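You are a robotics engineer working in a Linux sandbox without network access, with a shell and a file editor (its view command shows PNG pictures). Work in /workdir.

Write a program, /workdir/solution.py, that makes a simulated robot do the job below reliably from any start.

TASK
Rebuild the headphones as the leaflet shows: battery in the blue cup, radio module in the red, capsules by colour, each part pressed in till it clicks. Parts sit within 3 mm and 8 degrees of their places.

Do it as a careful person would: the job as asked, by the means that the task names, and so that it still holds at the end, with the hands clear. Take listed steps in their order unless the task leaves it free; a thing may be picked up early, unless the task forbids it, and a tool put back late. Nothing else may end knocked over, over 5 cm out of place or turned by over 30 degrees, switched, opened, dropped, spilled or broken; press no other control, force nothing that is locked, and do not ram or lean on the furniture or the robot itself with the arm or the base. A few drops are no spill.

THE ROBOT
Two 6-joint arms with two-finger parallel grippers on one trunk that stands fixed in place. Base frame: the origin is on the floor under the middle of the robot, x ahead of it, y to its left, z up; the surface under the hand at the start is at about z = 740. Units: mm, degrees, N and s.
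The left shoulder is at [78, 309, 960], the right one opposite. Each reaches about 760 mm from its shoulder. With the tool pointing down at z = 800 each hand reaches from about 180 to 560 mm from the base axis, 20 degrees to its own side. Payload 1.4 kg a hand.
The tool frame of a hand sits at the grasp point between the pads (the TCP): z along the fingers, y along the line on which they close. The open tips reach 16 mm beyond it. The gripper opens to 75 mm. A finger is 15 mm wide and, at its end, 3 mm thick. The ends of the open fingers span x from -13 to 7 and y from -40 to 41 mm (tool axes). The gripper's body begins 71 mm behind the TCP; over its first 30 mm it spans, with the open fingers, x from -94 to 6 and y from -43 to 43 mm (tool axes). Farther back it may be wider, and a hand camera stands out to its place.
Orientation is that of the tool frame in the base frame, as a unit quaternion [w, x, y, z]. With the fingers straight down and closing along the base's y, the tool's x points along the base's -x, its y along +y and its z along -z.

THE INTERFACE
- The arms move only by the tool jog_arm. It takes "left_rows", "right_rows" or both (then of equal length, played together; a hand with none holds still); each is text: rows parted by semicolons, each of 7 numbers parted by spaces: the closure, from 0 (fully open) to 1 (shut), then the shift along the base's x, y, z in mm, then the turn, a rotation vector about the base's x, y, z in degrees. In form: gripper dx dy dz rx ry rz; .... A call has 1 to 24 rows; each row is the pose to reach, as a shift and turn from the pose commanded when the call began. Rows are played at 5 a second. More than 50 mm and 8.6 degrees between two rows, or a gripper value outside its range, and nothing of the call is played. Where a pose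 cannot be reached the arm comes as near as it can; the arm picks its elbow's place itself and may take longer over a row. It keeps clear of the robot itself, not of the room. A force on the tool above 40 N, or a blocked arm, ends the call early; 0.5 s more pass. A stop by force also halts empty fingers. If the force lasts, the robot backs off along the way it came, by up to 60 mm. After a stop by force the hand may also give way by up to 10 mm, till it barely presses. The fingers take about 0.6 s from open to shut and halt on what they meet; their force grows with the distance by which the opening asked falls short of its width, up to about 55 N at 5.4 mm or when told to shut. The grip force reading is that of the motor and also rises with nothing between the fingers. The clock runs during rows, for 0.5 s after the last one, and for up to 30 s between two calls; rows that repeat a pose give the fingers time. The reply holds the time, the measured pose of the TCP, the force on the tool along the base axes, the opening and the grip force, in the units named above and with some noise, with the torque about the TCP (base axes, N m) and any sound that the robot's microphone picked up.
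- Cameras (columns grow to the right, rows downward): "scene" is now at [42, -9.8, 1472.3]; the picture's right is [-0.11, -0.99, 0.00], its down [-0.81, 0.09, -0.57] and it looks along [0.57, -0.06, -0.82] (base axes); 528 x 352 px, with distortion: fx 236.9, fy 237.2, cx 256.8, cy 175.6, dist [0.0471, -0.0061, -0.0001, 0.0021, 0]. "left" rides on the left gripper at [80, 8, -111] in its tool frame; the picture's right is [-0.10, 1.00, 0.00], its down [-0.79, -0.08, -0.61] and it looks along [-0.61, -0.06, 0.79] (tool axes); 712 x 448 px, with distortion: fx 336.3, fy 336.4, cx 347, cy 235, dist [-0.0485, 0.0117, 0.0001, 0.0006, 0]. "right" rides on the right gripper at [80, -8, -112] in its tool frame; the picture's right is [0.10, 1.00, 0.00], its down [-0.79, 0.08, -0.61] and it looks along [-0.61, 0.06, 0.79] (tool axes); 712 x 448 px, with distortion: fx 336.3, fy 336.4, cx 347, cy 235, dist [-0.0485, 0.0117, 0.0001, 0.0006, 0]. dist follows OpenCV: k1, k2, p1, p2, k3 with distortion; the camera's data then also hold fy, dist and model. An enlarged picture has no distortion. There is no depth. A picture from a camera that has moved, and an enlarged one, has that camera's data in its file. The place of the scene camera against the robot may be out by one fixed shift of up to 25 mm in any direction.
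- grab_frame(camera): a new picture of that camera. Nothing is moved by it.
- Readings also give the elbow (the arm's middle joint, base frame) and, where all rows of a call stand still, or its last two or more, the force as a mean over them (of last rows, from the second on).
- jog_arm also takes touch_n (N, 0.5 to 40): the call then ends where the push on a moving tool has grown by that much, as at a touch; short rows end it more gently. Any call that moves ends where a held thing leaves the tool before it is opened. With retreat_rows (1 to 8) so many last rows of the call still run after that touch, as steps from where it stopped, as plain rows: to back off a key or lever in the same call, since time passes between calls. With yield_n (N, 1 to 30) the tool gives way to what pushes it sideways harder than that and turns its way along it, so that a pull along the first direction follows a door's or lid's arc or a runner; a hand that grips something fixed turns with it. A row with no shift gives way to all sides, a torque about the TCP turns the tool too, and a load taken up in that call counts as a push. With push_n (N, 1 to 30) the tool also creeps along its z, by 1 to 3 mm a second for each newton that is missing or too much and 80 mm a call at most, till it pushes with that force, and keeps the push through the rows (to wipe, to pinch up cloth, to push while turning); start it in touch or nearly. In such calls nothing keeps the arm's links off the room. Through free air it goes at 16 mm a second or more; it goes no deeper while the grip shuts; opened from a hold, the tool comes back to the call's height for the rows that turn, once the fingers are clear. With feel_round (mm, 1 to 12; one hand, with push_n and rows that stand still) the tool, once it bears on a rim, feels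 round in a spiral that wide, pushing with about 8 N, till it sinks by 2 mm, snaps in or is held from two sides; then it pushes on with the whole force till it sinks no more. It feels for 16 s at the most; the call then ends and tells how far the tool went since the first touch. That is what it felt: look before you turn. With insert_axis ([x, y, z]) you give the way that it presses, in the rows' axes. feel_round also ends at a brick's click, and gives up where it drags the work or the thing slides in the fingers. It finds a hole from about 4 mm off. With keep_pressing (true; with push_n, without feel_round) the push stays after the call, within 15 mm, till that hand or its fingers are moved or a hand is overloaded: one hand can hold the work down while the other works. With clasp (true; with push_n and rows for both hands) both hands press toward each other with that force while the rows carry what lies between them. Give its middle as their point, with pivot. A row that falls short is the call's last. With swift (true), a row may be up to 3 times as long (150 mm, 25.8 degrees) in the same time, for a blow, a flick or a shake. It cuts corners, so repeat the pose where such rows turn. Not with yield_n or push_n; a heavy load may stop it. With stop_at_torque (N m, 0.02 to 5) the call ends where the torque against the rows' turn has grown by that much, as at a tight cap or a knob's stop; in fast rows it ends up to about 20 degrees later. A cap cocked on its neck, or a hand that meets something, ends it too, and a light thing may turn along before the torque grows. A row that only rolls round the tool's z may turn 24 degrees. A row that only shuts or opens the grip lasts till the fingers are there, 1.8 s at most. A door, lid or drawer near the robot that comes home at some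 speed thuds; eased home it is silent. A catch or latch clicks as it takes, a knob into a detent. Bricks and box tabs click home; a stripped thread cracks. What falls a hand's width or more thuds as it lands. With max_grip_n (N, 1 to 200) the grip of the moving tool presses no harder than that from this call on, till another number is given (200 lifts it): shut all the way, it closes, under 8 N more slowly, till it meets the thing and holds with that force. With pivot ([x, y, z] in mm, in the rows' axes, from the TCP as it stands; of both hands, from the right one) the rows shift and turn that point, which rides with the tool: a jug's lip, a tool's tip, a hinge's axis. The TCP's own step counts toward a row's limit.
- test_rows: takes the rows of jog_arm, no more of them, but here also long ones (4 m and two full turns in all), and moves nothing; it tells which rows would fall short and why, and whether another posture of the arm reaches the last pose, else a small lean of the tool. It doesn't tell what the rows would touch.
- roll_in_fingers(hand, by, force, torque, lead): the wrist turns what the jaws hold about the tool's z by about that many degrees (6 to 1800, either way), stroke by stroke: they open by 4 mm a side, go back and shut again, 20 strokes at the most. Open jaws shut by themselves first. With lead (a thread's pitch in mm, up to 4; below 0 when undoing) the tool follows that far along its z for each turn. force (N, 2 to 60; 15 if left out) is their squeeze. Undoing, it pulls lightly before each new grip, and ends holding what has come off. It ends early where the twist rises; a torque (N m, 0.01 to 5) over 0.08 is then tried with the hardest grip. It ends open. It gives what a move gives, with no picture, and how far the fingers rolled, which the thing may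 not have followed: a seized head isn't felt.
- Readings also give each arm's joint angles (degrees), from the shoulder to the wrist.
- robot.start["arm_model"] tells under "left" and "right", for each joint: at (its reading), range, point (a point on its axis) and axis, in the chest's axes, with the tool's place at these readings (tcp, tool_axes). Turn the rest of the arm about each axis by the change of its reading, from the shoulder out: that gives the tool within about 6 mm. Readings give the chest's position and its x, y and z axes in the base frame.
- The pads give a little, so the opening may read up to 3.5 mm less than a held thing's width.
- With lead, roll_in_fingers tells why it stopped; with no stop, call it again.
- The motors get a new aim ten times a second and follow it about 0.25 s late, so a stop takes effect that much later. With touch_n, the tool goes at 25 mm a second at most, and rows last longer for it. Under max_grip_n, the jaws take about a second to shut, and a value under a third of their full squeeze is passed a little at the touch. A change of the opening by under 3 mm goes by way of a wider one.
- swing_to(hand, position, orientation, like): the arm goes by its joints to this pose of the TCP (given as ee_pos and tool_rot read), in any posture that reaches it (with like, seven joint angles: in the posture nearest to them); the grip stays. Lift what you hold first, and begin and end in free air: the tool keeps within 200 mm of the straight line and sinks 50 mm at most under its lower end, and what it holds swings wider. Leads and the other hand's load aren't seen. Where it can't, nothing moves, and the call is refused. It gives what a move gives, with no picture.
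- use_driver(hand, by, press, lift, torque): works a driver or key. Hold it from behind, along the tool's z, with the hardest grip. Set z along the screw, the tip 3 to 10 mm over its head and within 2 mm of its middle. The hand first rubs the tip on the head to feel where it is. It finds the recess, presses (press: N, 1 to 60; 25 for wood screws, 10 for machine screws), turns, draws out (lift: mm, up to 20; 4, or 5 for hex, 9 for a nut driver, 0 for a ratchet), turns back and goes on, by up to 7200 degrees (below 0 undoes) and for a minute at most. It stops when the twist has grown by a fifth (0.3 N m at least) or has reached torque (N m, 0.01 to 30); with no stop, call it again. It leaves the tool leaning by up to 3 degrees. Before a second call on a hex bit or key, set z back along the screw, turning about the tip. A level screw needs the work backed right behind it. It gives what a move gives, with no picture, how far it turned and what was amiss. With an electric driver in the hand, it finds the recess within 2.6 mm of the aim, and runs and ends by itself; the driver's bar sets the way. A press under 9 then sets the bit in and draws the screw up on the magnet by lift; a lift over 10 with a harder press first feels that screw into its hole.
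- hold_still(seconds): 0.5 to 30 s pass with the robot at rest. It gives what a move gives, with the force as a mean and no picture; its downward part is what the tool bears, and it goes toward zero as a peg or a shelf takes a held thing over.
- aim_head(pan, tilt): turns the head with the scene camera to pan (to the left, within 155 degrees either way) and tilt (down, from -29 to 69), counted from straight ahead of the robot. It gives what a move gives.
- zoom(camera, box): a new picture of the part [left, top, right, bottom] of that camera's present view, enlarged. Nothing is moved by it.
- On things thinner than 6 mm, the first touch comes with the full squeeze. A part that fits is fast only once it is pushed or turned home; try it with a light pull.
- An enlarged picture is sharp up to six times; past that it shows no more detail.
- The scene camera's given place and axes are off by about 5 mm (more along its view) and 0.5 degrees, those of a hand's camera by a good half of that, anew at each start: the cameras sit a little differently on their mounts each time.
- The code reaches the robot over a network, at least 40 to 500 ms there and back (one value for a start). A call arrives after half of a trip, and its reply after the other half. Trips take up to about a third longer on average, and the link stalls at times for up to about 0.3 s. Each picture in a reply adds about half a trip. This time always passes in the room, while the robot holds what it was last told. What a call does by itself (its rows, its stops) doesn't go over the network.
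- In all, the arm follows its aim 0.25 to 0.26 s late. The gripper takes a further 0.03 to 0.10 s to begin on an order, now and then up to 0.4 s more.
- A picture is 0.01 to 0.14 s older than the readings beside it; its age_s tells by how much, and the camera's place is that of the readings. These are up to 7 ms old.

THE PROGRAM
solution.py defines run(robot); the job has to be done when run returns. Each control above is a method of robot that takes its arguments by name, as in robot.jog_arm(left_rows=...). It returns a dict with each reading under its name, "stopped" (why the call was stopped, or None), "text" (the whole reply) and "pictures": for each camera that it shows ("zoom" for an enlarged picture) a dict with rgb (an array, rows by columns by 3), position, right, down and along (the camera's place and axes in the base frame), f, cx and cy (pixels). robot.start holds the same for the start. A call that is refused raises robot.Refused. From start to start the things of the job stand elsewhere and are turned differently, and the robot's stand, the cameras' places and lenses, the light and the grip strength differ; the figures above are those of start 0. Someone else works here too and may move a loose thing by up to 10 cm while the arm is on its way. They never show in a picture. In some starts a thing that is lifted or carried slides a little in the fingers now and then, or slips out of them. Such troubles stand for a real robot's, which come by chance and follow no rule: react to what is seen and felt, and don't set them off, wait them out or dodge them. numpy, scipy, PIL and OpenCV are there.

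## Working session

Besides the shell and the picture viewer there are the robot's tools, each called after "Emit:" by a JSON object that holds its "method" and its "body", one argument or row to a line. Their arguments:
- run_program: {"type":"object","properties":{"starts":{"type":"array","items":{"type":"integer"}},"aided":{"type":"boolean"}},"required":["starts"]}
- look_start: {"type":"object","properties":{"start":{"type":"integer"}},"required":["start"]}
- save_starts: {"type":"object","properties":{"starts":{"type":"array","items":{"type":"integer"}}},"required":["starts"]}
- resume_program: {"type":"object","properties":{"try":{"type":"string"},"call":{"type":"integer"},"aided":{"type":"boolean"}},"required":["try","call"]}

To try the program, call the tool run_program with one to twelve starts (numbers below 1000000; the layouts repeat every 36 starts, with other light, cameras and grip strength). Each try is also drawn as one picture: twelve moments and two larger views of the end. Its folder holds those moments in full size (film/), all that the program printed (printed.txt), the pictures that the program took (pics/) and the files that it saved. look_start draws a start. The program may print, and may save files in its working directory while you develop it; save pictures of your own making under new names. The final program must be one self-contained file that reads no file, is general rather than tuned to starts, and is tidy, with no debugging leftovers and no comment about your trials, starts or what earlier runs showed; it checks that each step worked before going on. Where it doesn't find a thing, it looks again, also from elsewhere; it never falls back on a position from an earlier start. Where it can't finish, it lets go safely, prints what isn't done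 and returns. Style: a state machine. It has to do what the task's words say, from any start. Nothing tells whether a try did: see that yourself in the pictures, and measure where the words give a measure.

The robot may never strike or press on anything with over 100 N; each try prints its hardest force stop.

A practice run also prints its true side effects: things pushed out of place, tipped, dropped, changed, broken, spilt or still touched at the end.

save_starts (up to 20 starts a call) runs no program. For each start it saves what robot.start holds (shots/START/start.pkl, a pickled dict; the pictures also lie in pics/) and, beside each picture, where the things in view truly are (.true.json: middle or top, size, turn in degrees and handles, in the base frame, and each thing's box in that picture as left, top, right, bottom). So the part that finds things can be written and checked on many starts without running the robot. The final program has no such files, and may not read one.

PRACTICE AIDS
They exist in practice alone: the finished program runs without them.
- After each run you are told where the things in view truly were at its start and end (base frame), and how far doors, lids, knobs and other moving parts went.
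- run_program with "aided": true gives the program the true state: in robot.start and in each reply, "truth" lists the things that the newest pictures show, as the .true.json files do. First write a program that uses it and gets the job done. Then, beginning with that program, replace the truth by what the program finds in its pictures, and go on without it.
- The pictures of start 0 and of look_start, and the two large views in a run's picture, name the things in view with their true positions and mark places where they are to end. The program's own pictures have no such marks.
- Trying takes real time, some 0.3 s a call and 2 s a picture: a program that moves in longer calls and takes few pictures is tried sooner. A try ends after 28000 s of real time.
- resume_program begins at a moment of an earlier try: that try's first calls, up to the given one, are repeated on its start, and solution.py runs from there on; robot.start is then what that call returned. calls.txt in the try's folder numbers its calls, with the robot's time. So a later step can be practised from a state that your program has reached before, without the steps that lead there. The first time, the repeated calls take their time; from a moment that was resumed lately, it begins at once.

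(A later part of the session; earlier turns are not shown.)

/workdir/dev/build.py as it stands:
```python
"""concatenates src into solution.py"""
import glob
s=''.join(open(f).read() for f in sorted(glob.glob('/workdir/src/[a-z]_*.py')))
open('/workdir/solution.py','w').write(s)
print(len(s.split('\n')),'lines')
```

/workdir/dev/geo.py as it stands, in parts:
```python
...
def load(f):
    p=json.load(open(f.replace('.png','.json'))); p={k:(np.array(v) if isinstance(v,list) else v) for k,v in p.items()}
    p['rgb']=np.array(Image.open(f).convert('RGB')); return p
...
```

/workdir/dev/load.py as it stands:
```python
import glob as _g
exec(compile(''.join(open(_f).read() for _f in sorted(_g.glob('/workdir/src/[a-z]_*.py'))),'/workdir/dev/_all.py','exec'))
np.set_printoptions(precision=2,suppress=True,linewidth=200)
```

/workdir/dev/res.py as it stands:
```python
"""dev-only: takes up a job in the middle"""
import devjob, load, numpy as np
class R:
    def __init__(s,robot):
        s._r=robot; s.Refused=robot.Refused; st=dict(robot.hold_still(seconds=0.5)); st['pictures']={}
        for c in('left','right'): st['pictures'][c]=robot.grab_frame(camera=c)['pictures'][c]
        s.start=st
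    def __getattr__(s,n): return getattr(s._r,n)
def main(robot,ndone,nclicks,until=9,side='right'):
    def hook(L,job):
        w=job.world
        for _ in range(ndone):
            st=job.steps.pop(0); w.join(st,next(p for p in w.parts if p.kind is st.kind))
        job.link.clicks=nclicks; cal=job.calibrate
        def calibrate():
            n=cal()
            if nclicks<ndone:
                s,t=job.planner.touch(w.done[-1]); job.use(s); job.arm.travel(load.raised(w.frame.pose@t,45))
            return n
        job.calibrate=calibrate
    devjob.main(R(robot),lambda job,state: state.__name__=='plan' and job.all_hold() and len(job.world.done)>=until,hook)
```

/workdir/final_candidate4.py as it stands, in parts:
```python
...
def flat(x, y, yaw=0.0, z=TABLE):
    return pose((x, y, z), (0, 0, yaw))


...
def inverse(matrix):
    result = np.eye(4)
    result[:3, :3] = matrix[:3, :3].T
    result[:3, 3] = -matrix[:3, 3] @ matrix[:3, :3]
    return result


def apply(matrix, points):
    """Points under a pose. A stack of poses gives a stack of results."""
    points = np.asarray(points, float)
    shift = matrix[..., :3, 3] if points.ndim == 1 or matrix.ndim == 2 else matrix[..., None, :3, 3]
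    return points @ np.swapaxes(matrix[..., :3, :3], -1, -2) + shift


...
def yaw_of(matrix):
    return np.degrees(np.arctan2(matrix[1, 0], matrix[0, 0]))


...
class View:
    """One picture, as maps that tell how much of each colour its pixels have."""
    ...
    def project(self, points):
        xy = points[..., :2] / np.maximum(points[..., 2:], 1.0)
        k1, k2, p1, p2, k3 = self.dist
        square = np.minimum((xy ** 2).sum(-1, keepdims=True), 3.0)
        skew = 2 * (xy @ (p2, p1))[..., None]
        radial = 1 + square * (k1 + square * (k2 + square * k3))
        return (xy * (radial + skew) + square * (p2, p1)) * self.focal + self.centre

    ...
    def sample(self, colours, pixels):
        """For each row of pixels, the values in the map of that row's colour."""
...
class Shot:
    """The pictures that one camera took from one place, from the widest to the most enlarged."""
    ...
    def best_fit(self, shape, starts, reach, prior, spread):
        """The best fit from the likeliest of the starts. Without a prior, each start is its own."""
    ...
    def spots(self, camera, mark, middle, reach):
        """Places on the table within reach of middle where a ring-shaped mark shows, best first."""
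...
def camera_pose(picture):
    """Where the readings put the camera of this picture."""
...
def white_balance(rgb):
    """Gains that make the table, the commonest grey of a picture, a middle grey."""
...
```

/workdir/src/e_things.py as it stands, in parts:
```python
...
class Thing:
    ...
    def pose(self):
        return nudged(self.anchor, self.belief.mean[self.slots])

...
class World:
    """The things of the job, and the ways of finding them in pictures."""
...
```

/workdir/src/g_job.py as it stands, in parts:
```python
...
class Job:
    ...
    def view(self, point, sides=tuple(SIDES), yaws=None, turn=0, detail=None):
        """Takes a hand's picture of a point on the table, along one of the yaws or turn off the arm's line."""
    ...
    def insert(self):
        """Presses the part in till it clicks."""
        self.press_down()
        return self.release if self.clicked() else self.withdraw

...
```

```bash
cd /workdir && nproc && python3 dev/brief.py 048 && cat > /tmp/t2.py <<'E'
import sys; sys.path.insert(0,'/workdir/dev')
from load import *
import json,glob,os
from PIL import Image
from multiprocessing import Pool
def pic(n):
    c=json.load(open(n+'.json')); c['rgb']=np.array(Image.open(n+'.png').convert('RGB')); return c
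def one(a):
    w,z=pic(a[0]),pic(a[1]); bal=white_balance(w['rgb']); shot=Shot([View(w,bal),View(z,bal)]); cam=camera_pose(w)
    d=cam[:3,:3]@np.array([(z['rgb'].shape[1]/2-z['cx'])/z['f'],(z['rgb'].shape[0]/2-z['cy'])/z['f'],1])
    mid=cam[:3,3]+d*(TABLE+13-cam[2,3])/d[2]
    sp=shot.spots(cam,CUSHION.marks[0][:5],mid,90)[:2]
    spread=np.diag([40,40,10,4,4,40.])**2
    fits=[shot.best_fit(CUSHION.shape,[inverse(cam)@flat(*s,y)@pose((0,0,dz)) for y in range(0,180,12) for dz in(-8,0,8)],16.5,None,spread) for s in sp]
    if not fits: return a[1],None
    f=max(fits,key=lambda f:f.score); placed=f.pose; view=shot.views[-1]
    end = 36 * np.sign(inverse(placed)[0, 3])
    patch = np.array(list(product([end], (SLOT - 0.8, SLOT, SLOT + 0.8), range(6, 17, 2))))
    sides = view.project(apply(placed, np.array([patch, patch * (1, -1, 1)]).reshape(-1, 3))).reshape(2, -1, 2)
    l,b=(view.sample(np.array([c] * 2), sides).mean(1) for c in ("light", "brown"))
    return a[1][5:18],round(f.share,2),round(float(abs(l[0]-l[1])),2),round(float(b[l.argmax()]),2)
jobs=[]
for d in sorted(glob.glob('runs/04[0-6]_*')):
    for z in sorted(glob.glob(d+'/pics/*_zoom.png')):
        n=int(os.path.basename(z)[:3])
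        ws=[p for s in('left','right') for p in glob.glob(d+'/pics/%03d_%s.png'%(n-1,s))]
        if ws and n>20: jobs.append((ws[0][:-4],z[:-4])); break
print(len(jobs))
with Pool(4) as p:
    r=p.map(one,jobs)
print(sorted([x for x in r if x[1]],key=lambda x:x[3]))
E
OMP_NUM_THREADS=1 timeout 500 python3 /tmp/t2.py
```

```text
2
048_start220 
40
[('046_start219/', np.float64(0.99), 0.38, 0.32), ('040_start5035', np.float64(0.99), 0.31, 0.34), ('044_start201/', np.float64(0.97), 0.28, 0.34), ('046_start220/', np.float64(0.97), 0.33, 0.34), ('044_start207/', np.float64(0.97), 0.32, 0.38), ('046_start212/', np.float64(0.97), 0.19, 0.39), ('040_start5018', np.float64(0.97), 0.45, 0.4), ('044_start208/', np.float64(0.97), 0.26, 0.4), ('040_start5027', np.float64(0.97), 0.37, 0.41), ('045_start61/p', np.float64(0.93), 0.24, 0.41), ('044_start202/', np.float64(0.96), 0.31, 0.43), ('044_start210/', np.float64(0.99), 0.24, 0.43), ('045_start205/', np.float64(0.96), 0.2, 0.43), ('046_start214/', np.float64(0.99), 0.21, 0.44), ('040_start5024', np.float64(0.99), 0.2, 0.45), ('044_start204/', np.float64(0.99), 0.49, 0.45), ('044_start200/', np.float64(0.99), 0.23, 0.46), ('046_start217/', np.float64(0.96), 0.27, 0.46), ('040_start5021', np.float64(0.99), 0.14, 0.47), ('044_start203/', np.float64(0.97), 0.24, 0.47), ('045_start41/p', np.float64(0.97), 0.22, 0.48), ('040_start5009', np.float64(0.97), 0.2, 0.49), ('044_start206/', np.float64(0.97), 0.18, 0.49), ('044_start211/', np.float64(0.99), 0.24, 0.49), ('045_start47/p', np.float64(0.97), 0.27, 0.49), ('040_start5012', np.float64(0.97), 0.21, 0.51), ('045_start52/p', np.float64(0.97), 0.13, 0.51), ('046_start218/', np.float64(0.47), 0.04, 0.51), ('046_start222/', np.float64(0.97), 0.13, 0.51), ('040_start5006', np.float64(0.99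), 0.15, 0.52), ('046_start216/', np.float64(0.62), 0.1, 0.52), ('040_start5031', np.float64(0.74), 0.09, 0.53), ('045_start29/p', np.float64(0.93), 0.18, 0.53), ('046_start215/', np.float64(0.99), 0.21, 0.53), ('046_start221/', np.float64(0.99), 0.23, 0.53), ('044_start209/', np.float64(0.99), 0.14, 0.54), ('045_start25/p', np.float64(0.92), 0.39, 0.54), ('045_start57/p', np.float64(0.81), 0.05, 0.57), ('046_start213/', np.float64(0.97), 0.15, 0.64), ('046_start223/', np.float64(0.97), 0.22, 0.67)]
```

```bash
cd /workdir && grep -n "STATE\|heard\|NOTE" runs/048_start220/log.txt | cut -c1-160 | head -40; cat > solution.py <<'E'
import sys; sys.path.insert(0,'/workdir/dev')
import res, load, numpy as np
def run(robot):
    o=load.World.orient; n=[0]
    def orient(self,eye,shot,c):
        o(self,eye,shot,c); n[0]+=1
        print('orient',n[0],eye.side,c.oriented,round(load.yaw_of(c.pose)),c.pose[:2,3].round())
        if n[0]<=3: c.oriented=False
    load.World.orient=orient
    res.main(robot,8,8)
E
```

```text
1:STATE set_up real 0
12:STATE calibrate real 30
45:    NOTE overreach 9 -3
46:STATE plan real 86
47:STATE find_slot real 86
53:STATE plan real 95
54:STATE approach real 95 left cushion 22.8 pitch 0  
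66:STATE grasp real 112
70:STATE lift real 116
74:STATE carry real 122
79:STATE align real 133
85:STATE align real 147
88:STATE insert real 150
125:  #82 t764 l n1 [1.00 0.1 0.1 -2.0 0.0 0.0 0.0]  [469.2, 163.1, 769.6] F [6.2, -2.1, 1.9] o 21.9  ['heard: snap']
127:STATE release real 189
131:STATE inspect real 196
```

Emit:
{"method": "resume_program", "body": {
  "try": "046_start220",
  "call": 342,
  "aided": true
}}

```text
start 220: the program ran to its end; ended at 912 s after 166 calls; force stops 0; side effects: none; picture: runs/049_start220/film.png
truly, at the start (base frame, mm): bare headphone frame middle [469.0, 25.0, 753.0], turned -83.0 degrees; headphone battery middle [269.0, -15.0, 746.0], turned -148.0 degrees; radio module middle [388.0, -141.0, 746.0], turned -146.0 degrees; baffle ring middle [356.0, 214.0, 748.0], turned -146.0 degrees; blue speaker capsule middle [228.0, 81.0, 748.0], turned -163.0 degrees; ear pad middle [524.0, 221.0, 753.0], turned 67.0 degrees; baffle ring middle [399.0, -237.0, 748.0], turned 11.0 degrees; red speaker capsule middle [271.0, -200.0, 748.0], turned -12.0 degrees; ear pad middle [525.0, -186.0, 753.0], turned -16.0 degrees; headband cushion middle [279.0, -117.0, 753.0], turned 22.0 degrees; wheelhouse roof middle [395.0, -372.0, 751.0], turned -70.0 degrees; wheelhouse middle [380.0, -445.0, 755.0], turned -105.0 degrees; deckhouse middle [525.0, -415.0, 755.0], turned -28.0 degrees; model buoy middle [600.0, -490.0, 759.0], turned -90.0 degrees
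truly, at the end (base frame, mm): bare headphone frame middle [421.0, 84.0, 753.0], turned -33.0 degrees; baffle ring middle [338.0, 72.0, 769.0], turned -81.0 degrees; blue speaker capsule middle [338.0, 72.0, 778.0], turned -117.0 degrees; ear pad middle [338.0, 72.0, 788.0], turned 97.0 degrees; baffle ring middle [443.0, 3.0, 769.0], turned -2.0 degrees; red speaker capsule middle [443.0, 3.0, 778.0], turned 76.0 degrees; ear pad middle [443.0, 3.0, 788.0], turned 39.0 degrees; headband cushion middle [469.0, 159.0, 756.0], turned -33.0 degrees; wheelhouse middle [380.0, -445.0, 755.0], turned -105.0 degrees; wheelhouse roof middle [395.0, -372.0, 751.0], turned -70.0 degrees; model sea base middle [422.0, -670.0, 756.0], turned -90.0 degrees; headphone leaflet middle [740.0, 3.0, 873.0], turned -82.0 degrees; deckhouse middle [525.0, -415.0, 755.0], turned -28.0 degrees; model buoy middle [600.0, -490.0, 759.0], turned -90.0 degrees; model hull middle [575.0, -670.0, 760.0], turned -88.0 degrees
truly, parts that move: brown carton right bottom flap turns from 90 (shut) to 0 (open) degrees: -0 at the start, -0 to -0 on the way, -0 at the end; brown carton back bottom flap turns from 90 (shut) to 0 (open) degrees: 0 at the start, 0 to 0 on the way, 0 at the end; brown carton right wall turns from 90 (shut) to 0 (open) degrees: 2 at the start, 2 to 2 on the way, 2 at the end; brown carton back wall turns from 90 (shut) to 0 (open) degrees: 178 at the start, 178 to 178 on the way, 178 at the end; brown carton back top flap turns from 90 (shut) to 0 (open) degrees: 0 at the start, 0 to 0 on the way, 0 at the end; brown carton front bottom flap turns from 90 (shut) to 0 (open) degrees: 0 at the start, 0 to 0 on the way, 0 at the end
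orient 1 right True 24 [ 253. -157.]
orient 2 left True 24 [ 253. -157.]
orient 3 left True 24 [ 253. -157.]
orient 4 left True 70 [297. -92.]
```

```bash
cd /workdir && cp -r src src_bak12 && python3 dev/build.py && python3 -m py_compile solution.py && awk 'length>120' solution.py | head && cp solution.py final_candidate5.py && diff final_candidate4.py final_candidate5.py
```

```text
1988 lines
1152,1153c1152
<             groups += [[inverse(camera) @ flat(*spot, yaw) @ pose((-x, 0, 0)) for yaw in yaws]
<                        for spot in spots[:3 if thing is self.frame else 10]]
---
>             groups += [[inverse(camera) @ flat(*spot, yaw) @ pose((-x, 0, 0)) for yaw in yaws] for spot in spots[:10]]
1253,1254c1252,1253
<         light = view.sample(np.array(["light", "light"]), sides).mean(1)
<         cushion.oriented = abs(light[0] - light[1]) > 0.04
---
>         light, brown = (view.sample(np.array([colour] * 2), sides).mean(1) for colour in ("light", "brown"))
>         cushion.oriented = abs(light[0] - light[1]) > 0.04 and brown[light.argmax()] > 0.1
1286a1286,1292
> def screening(eye, point):
>     """How far the trunk's edge reaches into a camera's sight of what lies round a point on the table."""
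>     foot = point + 40 * unit((eye - point) * (1, 1, 0))
>     crossing = foot[0] + (eye[0] - foot[0]) * (TRUNK_TOP - TABLE) / (eye[2] - TABLE)
>     return max(TRUNK_FRONT + 28 - crossing, 0)
> 
> 
1361,1362c1367,1368
<     def penalties(self, side, tools):
<         """Tool poses like a failed one cost more. A second failure bars them, and so does a straight elbow."""
---
>     def failures_like(self, side, tools):
>         """How many failures there have been at poses like each of these."""
1366a1373,1377
>         return count
> 
>     def penalties(self, side, tools):
>         """Tool poses like a failed one cost more. A second failure bars them, and so does a straight elbow."""
>         count = self.failures_like(side, tools)
1540a1552
> PEEKS_PER_PLACE = 3
1554c1566
<         self.plans = self.scans = self.misses = self.moves = self.presses = 0
---
>         self.plans = self.scans = self.misses = self.moves = self.presses = self.peeks = 0
1576c1588
<             for yaw, pitch, back in product(yaws or [line_of_arm + turn], (5, 15, 25), (0, 40, 80, 120)):
---
>             for yaw, pitch, back in product(yaws or [line_of_arm + turn], (-8, 5, 15, 25), (0, 40, 80, 120)):
1579c1591,1593
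<                 options.append((reach_costs(side, tool) + pitch / 25 + back / 40, side, tool))
---
>                 doubt = (screening((tool @ self.arms[side].mount)[:3, 3], point) / 3
>                          + 4 * self.planner.failures_like(side, tool))
>                 options.append((reach_costs(side, tool) + max(pitch / 25, -pitch / 3) + back / 40 + doubt, side, tool))
1745c1759
<         """Looks at an end of the cushion to learn on which side its slot lies."""
---
>         """Looks at an end of the cushion to learn on which side its slot lies. If it won't show, moves the cushion."""
1751c1765,1770
<         return self.plan
---
>         if cushion.oriented or not cushion.found:
>             return self.plan
>         self.fail(self.arm.tool)
>         self.peeks += 1
>         self.move = self.planner.relay(cushion) if self.peeks % PEEKS_PER_PLACE == 0 else None
>         return self.approach if self.move else self.plan
```

Emit:
{"method": "run_program", "body": {
  "starts": [224,225,226,227,228,229,230,231,232,233,234,235]
}}

```text
start 224: the program ran to its end; ended at 592 s after 428 calls; force stops 0; side effects: none; picture: runs/050_start224/film.png
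truly, at the start (base frame, mm): bare headphone frame middle [583.0, -11.0, 753.0], turned -89.0 degrees; headphone battery middle [451.0, 191.0, 746.0], turned 51.0 degrees; radio module middle [422.0, -137.0, 746.0], turned -24.0 degrees; baffle ring middle [551.0, 261.0, 748.0], turned -136.0 degrees; blue speaker capsule middle [441.0, 279.0, 748.0], turned 89.0 degrees; ear pad middle [679.0, 166.0, 753.0], turned 85.0 degrees; baffle ring middle [521.0, -206.0, 748.0], turned -71.0 degrees; red speaker capsule middle [424.0, -216.0, 748.0], turned -1.0 degrees; ear pad middle [718.0, -209.0, 753.0], turned -89.0 degrees; headband cushion middle [411.0, -41.0, 753.0], turned -13.0 degrees; wheelhouse middle [530.0, -445.0, 755.0], turned -105.0 degrees; wheelhouse roof middle [545.0, -372.0, 751.0], turned -70.0 degrees; model sea base middle [572.0, -670.0, 756.0], turned -90.0 degrees; brown carton right bottom flap middle [460.0, 660.0, 744.0], turned to -0.0 degrees (shut 90.0, open 0.0); blue tape gun middle [564.0, 449.0, 769.0], turned 10.0 degrees; brown carton back bottom flap middle [456.0, 690.0, 751.0], turned to 0.0 degrees (shut 90.0, open 0.0)
truly, at the end (base frame, mm): bare headphone frame middle [538.0, 81.0, 753.0], turned -1.0 degrees; baffle ring middle [474.0, 26.0, 769.0], turned -120.0 degrees; blue speaker capsule middle [474.0, 26.0, 778.0], turned 130.0 degrees; ear pad middle [474.0, 26.0, 788.0], turned 120.0 degrees; baffle ring middle [600.0, 23.0, 769.0], turned 69.0 degrees; red speaker capsule middle [600.0, 23.0, 778.0], turned 122.0 degrees; ear pad middle [600.0, 23.0, 788.0], turned 20.0 degrees; headband cushion middle [540.0, 169.0, 756.0], turned -1.0 degrees; brown carton back bottom flap middle [456.0, 690.0, 751.0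], turned to 0.0 degrees (shut 90.0, open 0.0); wheelhouse middle [530.0, -445.0, 755.0], turned -105.0 degrees; wheelhouse roof middle [545.0, -372.0, 751.0], turned -70.0 degrees; blue tape gun middle [564.0, 449.0, 769.0], turned 10.0 degrees; brown carton back wall middle [540.0, 690.0, 751.0], turned to 178.0 degrees (shut 90.0, open 0.0); model sea base middle [572.0, -670.0, 756.0], turned -90.0 degrees; brown carton back top flap middle [624.0, 690.0, 751.0], turned to 0.0 degrees (shut 90.0, open 0.0)
truly, parts that move: brown carton right bottom flap turns from 90 (shut) to 0 (open) degrees: -0 at the start, -0 to -0 on the way, -0 at the end; brown carton back bottom flap turns from 90 (shut) to 0 (open) degrees: 0 at the start, 0 to 0 on the way, 0 at the end; brown carton right wall turns from 90 (shut) to 0 (open) degrees: 2 at the start, 2 to 2 on the way, 2 at the end; brown carton back wall turns from 90 (shut) to 0 (open) degrees: 178 at the start, 178 to 178 on the way, 178 at the end; brown carton back top flap turns from 90 (shut) to 0 (open) degrees: 0 at the start, 0 to 0 on the way, 0 at the end
A catch has given, and is pressed home again.
The headphones are rebuilt.

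start 225: the program ran to its end; ended at 590 s after 377 calls; force stops 0; side effects: none; picture: runs/050_start225/film.png
truly, at the start (base frame, mm): bare headphone frame middle [574.0, -11.0, 753.0], turned 8.0 degrees; headphone battery middle [401.0, 43.0, 746.0], turned 82.0 degrees; radio module middle [382.0, -176.0, 746.0], turned -92.0 degrees; baffle ring middle [503.0, 210.0, 748.0], turned -84.0 degrees; blue speaker capsule middle [373.0, 214.0, 748.0], turned 45.0 degrees; ear pad middle [630.0, 204.0, 753.0], turned -172.0 degrees; baffle ring middle [459.0, -201.0, 748.0], turned -95.0 degrees; red speaker capsule middle [349.0, -236.0, 748.0], turned 91.0 degrees; ear pad middle [630.0, -194.0, 753.0], turned 95.0 degrees; headband cushion middle [384.0, 123.0, 753.0], turned 50.0 degrees; blue tape gun middle [514.0, 449.0, 769.0], turned 10.0 degrees; brown carton right bottom flap middle [410.0, 660.0, 744.0], turned to -0.0 degrees (shut 90.0, open 0.0); brown carton back bottom flap middle [406.0, 690.0, 751.0], turned to 0.0 degrees (shut 90.0, open 0.0); brown carton right wall middle [490.0, 660.0, 744.0], turned to 2.0 degrees (shut 90.0, open 0.0); wheelhouse roof middle [495.0, -372.0, 751.0], turned -70.0 degrees; brown carton back wall middle [490.0, 690.0, 751.0], turned to 178.0 degrees (shut 90.0, open 0.0)
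truly, at the end (base frame, mm): bare headphone frame middle [484.0, -11.0, 753.0], turned -37.0 degrees; baffle ring middle [400.0, -17.0, 769.0], turned -98.0 degrees; blue speaker capsule middle [400.0, -17.0, 778.0], turned -94.0 degrees; ear pad middle [400.0, -17.0, 788.0], turned 117.0 degrees; baffle ring middle [501.0, -94.0, 769.0], turned -48.0 degrees; red speaker capsule middle [501.0, -94.0, 778.0], turned -149.0 degrees; ear pad middle [501.0, -94.0, 788.0], turned 91.0 degrees; headband cushion middle [538.0, 60.0, 756.0], turned -37.0 degrees; brown carton back bottom flap middle [406.0, 690.0, 751.0], turned to 0.0 degrees (shut 90.0, open 0.0); wheelhouse middle [480.0, -445.0, 755.0], turned -105.0 degrees; wheelhouse roof middle [495.0, -372.0, 751.0], turned -70.0 degrees; blue tape gun middle [514.0, 449.0, 769.0], turned 10.0 degrees; brown carton back wall middle [490.0, 690.0, 751.0], turned to 178.0 degrees (shut 90.0, open 0.0); model sea base middle [522.0, -670.0, 756.0], turned -90.0 degrees; brown carton back top flap middle [574.0, 690.0, 751.0], turned to 0.0 degrees (shut 90.0, open 0.0); deckhouse middle [625.0, -415.0, 755.0], turned -28.0 degrees
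truly, parts that move: brown carton right bottom flap turns from 90 (shut) to 0 (open) degrees: -0 at the start, -0 to -0 on the way, -0 at the end; brown carton back bottom flap turns from 90 (shut) to 0 (open) degrees: 0 at the start, 0 to 0 on the way, 0 at the end; brown carton right wall turns from 90 (shut) to 0 (open) degrees: 2 at the start, 2 to 2 on the way, 2 at the end; brown carton back wall turns from 90 (shut) to 0 (open) degrees: 178 at the start, 178 to 178 on the way, 178 at the end; brown carton front bottom flap turns from 90 (shut) to 0 (open) degrees: 0 at the start, 0 to 0 on the way, 0 at the end; brown carton back top flap turns from 90 (shut) to 0 (open) degrees: 0 at the start, 0 to 0 on the way, 0 at the end; brown carton left bottom flap turns from 90 (shut) to 0 (open) degrees: 0 at the start, 0 to 0 on the way, 0 at the end
The headphones are rebuilt.

start 226: the program ran to its end; ended at 698 s after 383 calls; force stops 0; side effects: none; picture: runs/050_start226/film.png
truly, at the start (base frame, mm): bare headphone frame middle [556.0, -98.0, 753.0], turned -88.0 degrees; headphone battery middle [387.0, 43.0, 746.0], turned -165.0 degrees; radio module middle [397.0, -275.0, 746.0], turned 31.0 degrees; baffle ring middle [508.0, 103.0, 748.0], turned -88.0 degrees; blue speaker capsule middle [401.0, 104.0, 748.0], turned 76.0 degrees; ear pad middle [617.0, 92.0, 753.0], turned -92.0 degrees; baffle ring middle [393.0, -126.0, 748.0], turned 95.0 degrees; red speaker capsule middle [502.0, -338.0, 748.0], turned 87.0 degrees; ear pad middle [598.0, -285.0, 753.0], turned -176.0 degrees; headband cushion middle [355.0, -18.0, 753.0], turned -176.0 degrees; brown carton right bottom flap middle [410.0, 560.0,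 744.0], turned to -0.0 degrees (shut 90.0, open 0.0); brown carton back bottom flap middle [406.0, 590.0, 751.0], turned to 0.0 degrees (shut 90.0, open 0.0); blue tape gun middle [514.0, 349.0, 769.0], turned 10.0 degrees; brown carton right wall middle [490.0, 560.0, 744.0], turned to 2.0 degrees (shut 90.0, open 0.0); brown carton back wall middle [490.0, 590.0, 751.0], turned to 178.0 degrees (shut 90.0, open 0.0); wheelhouse roof middle [495.0, -472.0, 751.0], turned -70.0 degrees
truly, at the end (base frame, mm): bare headphone frame middle [488.0, -135.0, 753.0], turned -174.0 degrees; baffle ring middle [545.0, -73.0, 769.0], turned 178.0 degrees; blue speaker capsule middle [545.0, -73.0, 778.0], turned -34.0 degrees; ear pad middle [545.0, -73.0, 788.0], turned 151.0 degrees; baffle ring middle [420.0, -86.0, 769.0], turned 105.0 degrees; red speaker capsule middle [420.0, -86.0, 778.0], turned 159.0 degrees; ear pad middle [420.0, -86.0, 788.0], turned 76.0 degrees; headband cushion middle [498.0, -223.0, 756.0], turned -174.0 degrees; brown carton back bottom flap middle [406.0, 590.0, 751.0], turned to 0.0 degrees (shut 90.0, open 0.0); brown carton right bottom flap middle [410.0, 560.0, 744.0], turned to -0.0 degrees (shut 90.0, open 0.0); wheelhouse middle [480.0, -545.0, 755.0], turned -105.0 degrees; wheelhouse roof middle [495.0, -472.0, 751.0], turned -70.0 degrees; brown carton right wall middle [490.0, 560.0, 744.0], turned to 2.0 degrees (shut 90.0, open 0.0); brown carton back wall middle [490.0, 590.0, 751.0], turned to 178.0 degrees (shut 90.0, open 0.0); brown carton front bottom flap middle [406.0, 730.0, 742.0], turned to 0.0 degrees (shut 90.0, open 0.0); brown carton left bottom flap middle [410.0, 760.0, 748.0], turned to 0.0 degrees (shut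 90.0, open 0.0)
truly, parts that move: brown carton right bottom flap turns from 90 (shut) to 0 (open) degrees: -0 at the start, -0 to -0 on the way, -0 at the end; brown carton back bottom flap turns from 90 (shut) to 0 (open) degrees: 0 at the start, 0 to 0 on the way, 0 at the end; brown carton right wall turns from 90 (shut) to 0 (open) degrees: 2 at the start, 2 to 2 on the way, 2 at the end; brown carton back wall turns from 90 (shut) to 0 (open) degrees: 178 at the start, 178 to 178 on the way, 178 at the end; brown carton front bottom flap turns from 90 (shut) to 0 (open) degrees: 0 at the start, 0 to 0 on the way, 0 at the end; brown carton left bottom flap turns from 90 (shut) to 0 (open) degrees: 0 at the start, 0 to 0 on the way, 0 at the end
The headphones are rebuilt.

start 227: the program ran to its end; ended at 570 s after 393 calls; force stops 0; side effects: none; picture: runs/050_start227/film.png
truly, at the start (base frame, mm): bare headphone frame middle [564.0, -96.0, 753.0], turned -92.0 degrees; headphone battery middle [363.0, 34.0, 746.0], turned -9.0 degrees; radio module middle [356.0, -221.0, 746.0], turned -160.0 degrees; baffle ring middle [480.0, 169.0, 748.0], turned -76.0 degrees; blue speaker capsule middle [359.0, 176.0, 748.0], turned 0.0 degrees; ear pad middle [620.0, 115.0, 753.0], turned -94.0 degrees; baffle ring middle [510.0, -279.0, 748.0], turned -96.0 degrees; red speaker capsule middle [365.0, -310.0, 748.0], turned -168.0 degrees; ear pad middle [638.0, -291.0, 753.0], turned -8.0 degrees; headband cushion middle [398.0, -72.0, 753.0], turned 4.0 degrees; wheelhouse roof middle [495.0, -472.0, 751.0], turned -70.0 degrees; wheelhouse middle [480.0, -545.0, 755.0], turned -105.0 degrees; deckhouse middle [625.0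, -515.0, 755.0], turned -28.0 degrees; blue tape gun middle [514.0, 349.0, 769.0], turned 10.0 degrees
truly, at the end (base frame, mm): bare headphone frame middle [481.0, 34.0, 753.0], turned -29.0 degrees; baffle ring middle [398.0, 16.0, 769.0], turned 35.0 degrees; blue speaker capsule middle [398.0, 16.0, 778.0], turned 50.0 degrees; ear pad middle [398.0, 16.0, 788.0], turned -66.0 degrees; baffle ring middle [508.0, -45.0, 769.0], turned -57.0 degrees; red speaker capsule middle [508.0, -45.0, 778.0], turned -38.0 degrees; ear pad middle [508.0, -45.0, 788.0], turned 145.0 degrees; headband cushion middle [524.0, 111.0, 756.0], turned -29.0 degrees; brown carton back bottom flap middle [406.0, 590.0, 751.0], turned to 0.0 degrees (shut 90.0, open 0.0); brown carton right bottom flap middle [410.0, 560.0, 744.0], turned to -0.0 degrees (shut 90.0, open 0.0); wheelhouse middle [480.0, -545.0, 755.0], turned -105.0 degrees; brown carton right wall middle [490.0, 560.0, 744.0], turned to 2.0 degrees (shut 90.0, open 0.0); brown carton back wall middle [490.0, 590.0, 751.0], turned to 178.0 degrees (shut 90.0, open 0.0); wheelhouse roof middle [495.0, -472.0, 751.0], turned -70.0 degrees; brown carton front bottom flap middle [406.0, 730.0, 742.0], turned to 0.0 degrees (shut 90.0, open 0.0); brown carton left bottom flap middle [410.0, 760.0, 748.0], turned to 0.0 degrees (shut 90.0, open 0.0)
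truly, parts that move: brown carton right bottom flap turns from 90 (shut) to 0 (open) degrees: -0 at the start, -0 to -0 on the way, -0 at the end; brown carton back bottom flap turns from 90 (shut) to 0 (open) degrees: 0 at the start, 0 to 0 on the way, 0 at the end; brown carton right wall turns from 90 (shut) to 0 (open) degrees: 2 at the start, 2 to 2 on the way, 2 at the end; brown carton back wall turns from 90 (shut) to 0 (open) degrees: 178 at the start, 178 to 178 on the way, 178 at the end; brown carton front bottom flap turns from 90 (shut) to 0 (open) degrees: 0 at the start, 0 to 0 on the way, 0 at the end; brown carton left bottom flap turns from 90 (shut) to 0 (open) degrees: 0 at the start, 0 to 0 on the way, 0 at the end
The baffle ring has left the fingers and is looked for.
The headphones are rebuilt.

start 228: the program ran to its end; ended at 636 s after 384 calls; force stops 0; side effects: none; picture: runs/050_start228/film.png
truly, at the start (base frame, mm): bare headphone frame middle [491.0, -49.0, 753.0], turned 92.0 degrees; headphone battery middle [295.0, 42.0, 746.0], turned 105.0 degrees; radio module middle [359.0, -177.0, 746.0], turned -103.0 degrees; baffle ring middle [313.0, 230.0, 748.0], turned 2.0 degrees; blue speaker capsule middle [326.0, 122.0, 748.0], turned 167.0 degrees; ear pad middle [504.0, 207.0, 753.0], turned -164.0 degrees; baffle ring middle [419.0, -296.0, 748.0], turned 65.0 degrees; red speaker capsule middle [297.0, -256.0, 748.0], turned 132.0 degrees; ear pad middle [583.0, -274.0, 753.0], turned -138.0 degrees; headband cushion middle [335.0, -83.0, 753.0], turned -96.0 degrees; wheelhouse roof middle [445.0, -422.0, 751.0], turned -70.0 degrees; wheelhouse middle [430.0, -495.0, 755.0], turned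 -105.0 degrees; deckhouse middle [575.0, -465.0, 755.0], turned -28.0 degrees
truly, at the end (base frame, mm): bare headphone frame middle [495.0, -45.0, 753.0], turned 91.0 degrees; baffle ring middle [549.0, 19.0, 769.0], turned -86.0 degrees; blue speaker capsule middle [552.0, -107.0, 778.0], turned 156.0 degrees; ear pad middle [549.0, 19.0, 788.0], turned 147.0 degrees; baffle ring middle [552.0, -107.0, 769.0], turned 140.0 degrees; red speaker capsule middle [549.0, 19.0, 778.0], turned -138.0 degrees; ear pad middle [552.0, -107.0, 788.0], turned -122.0 degrees; headband cushion middle [406.0, -47.0, 756.0], turned 91.0 degrees; brown carton right bottom flap middle [360.0, 610.0, 744.0], turned to -0.0 degrees (shut 90.0, open 0.0); brown carton back bottom flap middle [356.0, 640.0, 751.0], turned to 0.0 degrees (shut 90.0, open 0.0); wheelhouse middle [430.0, -495.0, 755.0], turned -105.0 degrees; brown carton right wall middle [440.0, 610.0, 744.0], turned to 2.0 degrees (shut 90.0, open 0.0); wheelhouse roof middle [445.0, -422.0, 751.0], turned -70.0 degrees; brown carton back wall middle [440.0, 640.0, 751.0], turned to 178.0 degrees (shut 90.0, open 0.0); blue tape gun middle [464.0, 399.0, 769.0], turned 10.0 degrees; brown carton front bottom flap middle [356.0, 780.0, 742.0], turned to 0.0 degrees (shut 90.0, open 0.0)
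truly, parts that move: brown carton right bottom flap turns from 90 (shut) to 0 (open) degrees: -0 at the start, -0 to -0 on the way, -0 at the end; brown carton back bottom flap turns from 90 (shut) to 0 (open) degrees: 0 at the start, 0 to 0 on the way, 0 at the end; brown carton right wall turns from 90 (shut) to 0 (open) degrees: 2 at the start, 2 to 2 on the way, 2 at the end; brown carton back wall turns from 90 (shut) to 0 (open) degrees: 178 at the start, 178 to 178 on the way, 178 at the end; brown carton front bottom flap turns from 90 (shut) to 0 (open) degrees: 0 at the start, 0 to 0 on the way, 0 at the end
The headphones are rebuilt.

start 229: the program ran to its end; ended at 633 s after 444 calls; force stops 0; side effects: none; picture: runs/050_start229/film.png
truly, at the start (base frame, mm): bare headphone frame middle [620.0, -2.0, 753.0], turned -89.0 degrees; headphone battery middle [474.0, 103.0, 746.0], turned -174.0 degrees; radio module middle [384.0, -174.0, 746.0], turned 18.0 degrees; baffle ring middle [483.0, 252.0, 748.0], turned 130.0 degrees; blue speaker capsule middle [394.0, 68.0, 748.0], turned 127.0 degrees; ear pad middle [680.0, 210.0, 753.0], turned -107.0 degrees; baffle ring middle [509.0, -203.0, 748.0], turned -72.0 degrees; red speaker capsule middle [398.0, -238.0, 748.0], turned -113.0 degrees; ear pad middle [664.0, -188.0, 753.0], turned 108.0 degrees; headband cushion middle [456.0, 5.0, 753.0], turned 86.0 degrees; wheelhouse roof middle [545.0, -372.0, 751.0], turned -70.0 degrees; wheelhouse middle [530.0, -445.0, 755.0], turned -105.0 degrees; deckhouse middle [675.0, -415.0, 755.0], turned -28.0 degrees
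truly, at the end (base frame, mm): bare headphone frame middle [604.0, -93.0, 753.0], turned -147.0 degrees; baffle ring middle [627.0, -12.0, 769.0], turned -17.0 degrees; blue speaker capsule middle [627.0, -12.0, 778.0], turned 85.0 degrees; ear pad middle [627.0, -12.0, 788.0], turned 151.0 degrees; baffle ring middle [521.0, -80.0, 769.0], turned -141.0 degrees; red speaker capsule middle [521.0, -80.0, 778.0], turned -102.0 degrees; ear pad middle [521.0, -80.0, 788.0], turned 84.0 degrees; headband cushion middle [652.0, -168.0, 756.0], turned -147.0 degrees; brown carton back bottom flap middle [456.0, 690.0, 751.0], turned to 0.0 degrees (shut 90.0, open 0.0); wheelhouse middle [530.0, -445.0, 755.0], turned -105.0 degrees; blue tape gun middle [564.0, 449.0, 769.0], turned 10.0 degrees; brown carton back wall middle [540.0, 690.0, 751.0], turned to 178.0 degrees (shut 90.0, open 0.0); wheelhouse roof middle [545.0, -372.0, 751.0], turned -70.0 degrees; model sea base middle [572.0, -670.0, 756.0], turned -90.0 degrees; brown carton left bottom flap middle [460.0, 860.0, 748.0], turned to 0.0 degrees (shut 90.0, open 0.0); brown carton back top flap middle [624.0, 690.0, 751.0], turned to 0.0 degrees (shut 90.0, open 0.0)
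truly, parts that move: brown carton right wall turns from 90 (shut) to 0 (open) degrees: 2 at the start, 2 to 2 on the way, 2 at the end; brown carton back wall turns from 90 (shut) to 0 (open) degrees: 178 at the start, 178 to 178 on the way, 178 at the end; brown carton back bottom flap turns from 90 (shut) to 0 (open) degrees: 0 at the start, 0 to 0 on the way, 0 at the end; brown carton right bottom flap turns from 90 (shut) to 0 (open) degrees: -0 at the start, -0 to -0 on the way, -0 at the end; brown carton left bottom flap turns from 90 (shut) to 0 (open) degrees: 0 at the start, 0 to 0 on the way, 0 at the end; brown carton back top flap turns from 90 (shut) to 0 (open) degrees: 0 at the start, 0 to 0 on the way, 0 at the end
The headphones are rebuilt.

start 230: the program ran to its end; ended at 615 s after 381 calls; force stops 0; side effects: none; picture: runs/050_start230/film.png
truly, at the start (base frame, mm): bare headphone frame middle [472.0, -97.0, 753.0], turned -81.0 degrees; headphone battery middle [273.0, 86.0, 746.0], turned -132.0 degrees; radio module middle [247.0, -100.0, 746.0], turned 46.0 degrees; baffle ring middle [399.0, 102.0, 748.0], turned 81.0 degrees; blue speaker capsule middle [303.0, 187.0, 748.0], turned -115.0 degrees; ear pad middle [530.0, 115.0, 753.0], turned -86.0 degrees; baffle ring middle [357.0, -363.0, 748.0], turned -96.0 degrees; red speaker capsule middle [306.0, -262.0, 748.0], turned -86.0 degrees; ear pad middle [494.0, -328.0, 753.0], turned -79.0 degrees; headband cushion middle [311.0, -118.0, 753.0], turned -101.0 degrees; wheelhouse roof middle [395.0, -472.0, 751.0], turned -70.0 degrees; wheelhouse middle [380.0, -545.0, 755.0], turned -105.0 degrees; deckhouse middle [525.0, -515.0, 755.0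], turned -28.0 degrees; blue tape gun middle [414.0, 349.0, 769.0], turned 10.0 degrees; model buoy middle [600.0, -590.0, 759.0], turned -90.0 degrees
truly, at the end (base frame, mm): bare headphone frame middle [433.0, -188.0, 753.0], turned -129.0 degrees; baffle ring middle [429.0, -103.0, 769.0], turned -8.0 degrees; blue speaker capsule middle [429.0, -103.0, 778.0], turned 54.0 degrees; ear pad middle [429.0, -103.0, 788.0], turned -160.0 degrees; baffle ring middle [350.0, -202.0, 769.0], turned -66.0 degrees; red speaker capsule middle [350.0, -202.0, 778.0], turned -155.0 degrees; ear pad middle [350.0, -202.0, 788.0], turned -93.0 degrees; headband cushion middle [502.0, -243.0, 756.0], turned -129.0 degrees; brown carton right bottom flap middle [310.0, 560.0, 744.0], turned to -0.0 degrees (shut 90.0, open 0.0); brown carton back bottom flap middle [306.0, 590.0, 751.0], turned to 0.0 degrees (shut 90.0, open 0.0); wheelhouse middle [380.0, -545.0, 755.0], turned -105.0 degrees; wheelhouse roof middle [395.0, -472.0, 751.0], turned -70.0 degrees; brown carton right wall middle [390.0, 560.0, 744.0], turned to 2.0 degrees (shut 90.0, open 0.0); brown carton back wall middle [390.0, 590.0, 751.0], turned to 178.0 degrees (shut 90.0, open 0.0); brown carton front bottom flap middle [306.0, 730.0, 742.0], turned to 0.0 degrees (shut 90.0, open 0.0); brown carton back top flap middle [474.0, 590.0, 751.0], turned to 0.0 degrees (shut 90.0, open 0.0)
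truly, parts that move: brown carton right bottom flap turns from 90 (shut) to 0 (open) degrees: -0 at the start, -0 to -0 on the way, -0 at the end; brown carton back bottom flap turns from 90 (shut) to 0 (open) degrees: 0 at the start, 0 to 0 on the way, 0 at the end; brown carton right wall turns from 90 (shut) to 0 (open) degrees: 2 at the start, 2 to 2 on the way, 2 at the end; brown carton back wall turns from 90 (shut) to 0 (open) degrees: 178 at the start, 178 to 178 on the way, 178 at the end; brown carton right top flap turns from 90 (shut) to 0 (open) degrees: -0 at the start, -0 to -0 on the way, -0 at the end; brown carton front bottom flap turns from 90 (shut) to 0 (open) degrees: 0 at the start, 0 to 0 on the way, 0 at the end; brown carton back top flap turns from 90 (shut) to 0 (open) degrees: 0 at the start, 0 to 0 on the way, 0 at the end
The headphones are rebuilt.

start 231: the program ran to its end; ended at 575 s after 416 calls; force stops 0; side effects: none; picture: runs/050_start231/film.png
truly, at the start (base frame, mm): bare headphone frame middle [503.0, -70.0, 753.0], turned -87.0 degrees; headphone battery middle [339.0, 40.0, 746.0], turned -14.0 degrees; radio module middle [486.0, -231.0, 746.0], turned -13.0 degrees; baffle ring middle [402.0, 226.0, 748.0], turned -92.0 degrees; blue speaker capsule middle [379.0, 110.0, 748.0], turned -54.0 degrees; ear pad middle [539.0, 169.0, 753.0], turned 145.0 degrees; baffle ring middle [394.0, -249.0, 748.0], turned -107.0 degrees; red speaker capsule middle [281.0, -227.0, 748.0], turned 167.0 degrees; ear pad middle [596.0, -306.0, 753.0], turned -27.0 degrees; headband cushion middle [339.0, -24.0, 753.0], turned 10.0 degrees; blue tape gun middle [464.0, 399.0, 769.0], turned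 10.0 degrees; wheelhouse roof middle [445.0, -422.0, 751.0], turned -70.0 degrees; brown carton right bottom flap middle [360.0, 610.0, 744.0], turned to -0.0 degrees (shut 90.0, open 0.0); brown carton back bottom flap middle [356.0, 640.0, 751.0], turned to 0.0 degrees (shut 90.0, open 0.0); wheelhouse middle [430.0, -495.0, 755.0], turned -105.0 degrees; brown carton right wall middle [440.0, 610.0, 744.0], turned to 2.0 degrees (shut 90.0, open 0.0)
truly, at the end (base frame, mm): bare headphone frame middle [465.0, -162.0, 753.0], turned -81.0 degrees; baffle ring middle [400.0, -108.0, 769.0], turned -97.0 degrees; blue speaker capsule middle [400.0, -108.0, 778.0], turned 67.0 degrees; ear pad middle [400.0, -108.0, 788.0], turned 126.0 degrees; baffle ring middle [419.0, -233.0, 769.0], turned 171.0 degrees; red speaker capsule middle [419.0, -233.0, 778.0], turned 107.0 degrees; ear pad middle [419.0, -233.0, 788.0], turned 47.0 degrees; headband cushion middle [553.0, -149.0, 756.0], turned -82.0 degrees; brown carton back bottom flap middle [356.0, 640.0, 751.0], turned to 0.0 degrees (shut 90.0, open 0.0); wheelhouse middle [430.0, -495.0, 755.0], turned -105.0 degrees; wheelhouse roof middle [445.0, -422.0, 751.0], turned -70.0 degrees; brown carton back wall middle [440.0, 640.0, 751.0], turned to 178.0 degrees (shut 90.0, open 0.0); blue tape gun middle [464.0, 399.0, 769.0], turned 10.0 degrees; brown carton front bottom flap middle [356.0, 780.0, 742.0], turned to 0.0 degrees (shut 90.0, open 0.0); model sea base middle [472.0, -720.0, 756.0], turned -90.0 degrees; brown carton back top flap middle [524.0, 640.0, 751.0], turned to 0.0 degrees (shut 90.0, open 0.0)
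truly, parts that move: brown carton right bottom flap turns from 90 (shut) to 0 (open) degrees: -0 at the start, -0 to -0 on the way, -0 at the end; brown carton back bottom flap turns from 90 (shut) to 0 (open) degrees: 0 at the start, 0 to 0 on the way, 0 at the end; brown carton right wall turns from 90 (shut) to 0 (open) degrees: 2 at the start, 2 to 2 on the way, 2 at the end; brown carton back wall turns from 90 (shut) to 0 (open) degrees: 178 at the start, 178 to 178 on the way, 178 at the end; brown carton front bottom flap turns from 90 (shut) to 0 (open) degrees: 0 at the start, 0 to 0 on the way, 0 at the end; brown carton back top flap turns from 90 (shut) to 0 (open) degrees: 0 at the start, 0 to 0 on the way, 0 at the end; brown carton left bottom flap turns from 90 (shut) to 0 (open) degrees: 0 at the start, 0 to 0 on the way, 0 at the end
The baffle ring has left the fingers and is looked for.
The headphones are rebuilt.

start 232: the program ran to its end; ended at 482 s after 362 calls; force stops 0; side effects: none; picture: runs/050_start232/film.png
truly, at the start (base frame, mm): bare headphone frame middle [560.0, 85.0, 753.0], turned 164.0 degrees; headphone battery middle [354.0, 130.0, 746.0], turned 15.0 degrees; radio module middle [379.0, -34.0, 746.0], turned 28.0 degrees; baffle ring middle [494.0, 293.0, 748.0], turned 70.0 degrees; blue speaker capsule middle [361.0, 289.0, 748.0], turned 39.0 degrees; ear pad middle [625.0, 316.0, 753.0], turned -2.0 degrees; baffle ring middle [481.0, -126.0, 748.0], turned -36.0 degrees; red speaker capsule middle [312.0, -88.0, 748.0], turned 30.0 degrees; ear pad middle [620.0, -127.0, 753.0], turned -57.0 degrees; headband cushion middle [349.0, 69.0, 753.0], turned 173.0 degrees; wheelhouse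 roof middle [495.0, -322.0, 751.0], turned -70.0 degrees; blue tape gun middle [514.0, 499.0, 769.0], turned 10.0 degrees; brown carton right bottom flap middle [410.0, 710.0, 744.0], turned to -0.0 degrees (shut 90.0, open 0.0); brown carton back bottom flap middle [406.0, 740.0, 751.0], turned to 0.0 degrees (shut 90.0, open 0.0); wheelhouse middle [480.0, -395.0, 755.0], turned -105.0 degrees; brown carton back wall middle [490.0, 740.0, 751.0], turned to 178.0 degrees (shut 90.0, open 0.0)
truly, at the end (base frame, mm): bare headphone frame middle [459.0, 181.0, 753.0], turned -151.0 degrees; baffle ring middle [377.0, 199.0, 769.0], turned 77.0 degrees; blue speaker capsule middle [487.0, 261.0, 778.0], turned -73.0 degrees; ear pad middle [487.0, 261.0, 788.0], turned -9.0 degrees; baffle ring middle [487.0, 261.0, 769.0], turned 31.0 degrees; red speaker capsule middle [377.0, 199.0, 778.0], turned -58.0 degrees; ear pad middle [377.0, 199.0, 788.0], turned -16.0 degrees; headband cushion middle [502.0, 104.0, 756.0], turned -150.0 degrees; wheelhouse middle [480.0, -395.0, 755.0], turned -105.0 degrees; brown carton back bottom flap middle [406.0, 740.0, 751.0], turned to 0.0 degrees (shut 90.0, open 0.0); blue tape gun middle [514.0, 499.0, 769.0], turned 10.0 degrees; model sea base middle [522.0, -620.0, 756.0], turned -90.0 degrees; brown carton right wall middle [490.0, 710.0, 744.0], turned to 2.0 degrees (shut 90.0, open 0.0); wheelhouse roof middle [495.0, -322.0, 751.0], turned -70.0 degrees; brown carton back wall middle [490.0, 740.0, 751.0], turned to 178.0 degrees (shut 90.0, open 0.0); brown carton back top flap middle [574.0, 740.0, 751.0], turned to 0.0 degrees (shut 90.0, open 0.0)
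truly, parts that move: brown carton right bottom flap turns from 90 (shut) to 0 (open) degrees: -0 at the start, -0 to -0 on the way, -0 at the end; brown carton back bottom flap turns from 90 (shut) to 0 (open) degrees: 0 at the start, 0 to 0 on the way, 0 at the end; brown carton back wall turns from 90 (shut) to 0 (open) degrees: 178 at the start, 178 to 178 on the way, 178 at the end; brown carton right wall turns from 90 (shut) to 0 (open) degrees: 2 at the start, 2 to 2 on the way, 2 at the end; brown carton back top flap turns from 90 (shut) to 0 (open) degrees: 0 at the start, 0 to 0 on the way, 0 at the end
The headphones are rebuilt.

start 233: the program ran to its end; ended at 623 s after 381 calls; force stops 0; side effects: none; picture: runs/050_start233/film.png
truly, at the start (base frame, mm): bare headphone frame middle [482.0, 40.0, 753.0], turned 1.0 degrees; headphone battery middle [332.0, 208.0, 746.0], turned 167.0 degrees; radio module middle [270.0, -19.0, 746.0], turned 74.0 degrees; baffle ring middle [435.0, 280.0, 748.0], turned -11.0 degrees; blue speaker capsule middle [306.0, 276.0, 748.0], turned -146.0 degrees; ear pad middle [595.0, 246.0, 753.0], turned 127.0 degrees; baffle ring middle [407.0, -224.0, 748.0], turned -13.0 degrees; red speaker capsule middle [287.0, -215.0, 748.0], turned 121.0 degrees; ear pad middle [583.0, -205.0, 753.0], turned -95.0 degrees; headband cushion middle [339.0, 82.0, 753.0], turned -100.0 degrees; wheelhouse roof middle [445.0, -372.0, 751.0], turned -70.0 degrees; wheelhouse middle [430.0, -445.0, 755.0], turned -105.0 degrees; blue tape gun middle [464.0, 449.0, 769.0], turned 10.0 degrees
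truly, at the end (base frame, mm): bare headphone frame middle [483.0, 39.0, 753.0], turned 0.0 degrees; baffle ring middle [420.0, -17.0, 769.0], turned -80.0 degrees; blue speaker capsule middle [420.0, -17.0, 778.0], turned -126.0 degrees; ear pad middle [420.0, -17.0, 788.0], turned 123.0 degrees; baffle ring middle [546.0, -17.0, 769.0], turned 86.0 degrees; red speaker capsule middle [546.0, -17.0, 778.0], turned 65.0 degrees; ear pad middle [546.0, -17.0, 788.0], turned -37.0 degrees; headband cushion middle [482.0, 127.0, 756.0], turned 1.0 degrees; brown carton right bottom flap middle [360.0, 660.0, 744.0], turned to -0.0 degrees (shut 90.0, open 0.0); wheelhouse middle [430.0, -445.0, 755.0], turned -105.0 degrees; brown carton back bottom flap middle [356.0, 690.0, 751.0], turned to 0.0 degrees (shut 90.0, open 0.0); blue tape gun middle [464.0, 449.0, 769.0], turned 10.0 degrees; brown carton right wall middle [440.0, 660.0, 744.0], turned to 2.0 degrees (shut 90.0, open 0.0); wheelhouse roof middle [445.0, -372.0, 751.0], turned -70.0 degrees; brown carton back wall middle [440.0, 690.0, 751.0], turned to 178.0 degrees (shut 90.0, open 0.0); model sea base middle [472.0, -670.0, 756.0], turned -90.0 degrees
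truly, parts that move: brown carton back wall turns from 90 (shut) to 0 (open) degrees: 178 at the start, 178 to 178 on the way, 178 at the end; brown carton right top flap turns from 90 (shut) to 0 (open) degrees: -0 at the start, -0 to -0 on the way, -0 at the end; brown carton back top flap turns from 90 (shut) to 0 (open) degrees: 0 at the start, 0 to 0 on the way, 0 at the end; brown carton right bottom flap turns from 90 (shut) to 0 (open) degrees: -0 at the start, -0 to -0 on the way, -0 at the end; brown carton back bottom flap turns from 90 (shut) to 0 (open) degrees: 0 at the start, 0 to 0 on the way, 0 at the end; brown carton right wall turns from 90 (shut) to 0 (open) degrees: 2 at the start, 2 to 2 on the way, 2 at the end
The headphones are rebuilt.

start 234: the program ran to its end; ended at 770 s after 435 calls; force stops 0; side effects: none; picture: runs/050_start234/film.png
truly, at the start (base frame, mm): bare headphone frame middle [649.0, -42.0, 753.0], turned -83.0 degrees; headphone battery middle [490.0, -162.0, 746.0], turned 97.0 degrees; radio module middle [414.0, -170.0, 746.0], turned 160.0 degrees; baffle ring middle [499.0, 221.0, 748.0], turned 61.0 degrees; blue speaker capsule middle [394.0, 43.0, 748.0], turned -142.0 degrees; ear pad middle [672.0, 153.0, 753.0], turned -1.0 degrees; baffle ring middle [542.0, -277.0, 748.0], turned -52.0 degrees; red speaker capsule middle [426.0, -243.0, 748.0], turned -167.0 degrees; ear pad middle [700.0, -264.0, 753.0], turned -96.0 degrees; headband cushion middle [460.0, -71.0, 753.0], turned 111.0 degrees; brown carton right bottom flap middle [460.0, 610.0, 744.0], turned to -0.0 degrees (shut 90.0, open 0.0); wheelhouse roof middle [545.0, -422.0, 751.0], turned -70.0 degrees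; brown carton back bottom flap middle [456.0, 640.0, 751.0], turned to 0.0 degrees (shut 90.0, open 0.0); blue tape gun middle [564.0, 399.0, 769.0], turned 10.0 degrees; wheelhouse middle [530.0, -495.0, 755.0], turned -105.0 degrees; brown carton right wall middle [540.0, 610.0, 744.0], turned to 2.0 degrees (shut 90.0, open 0.0)
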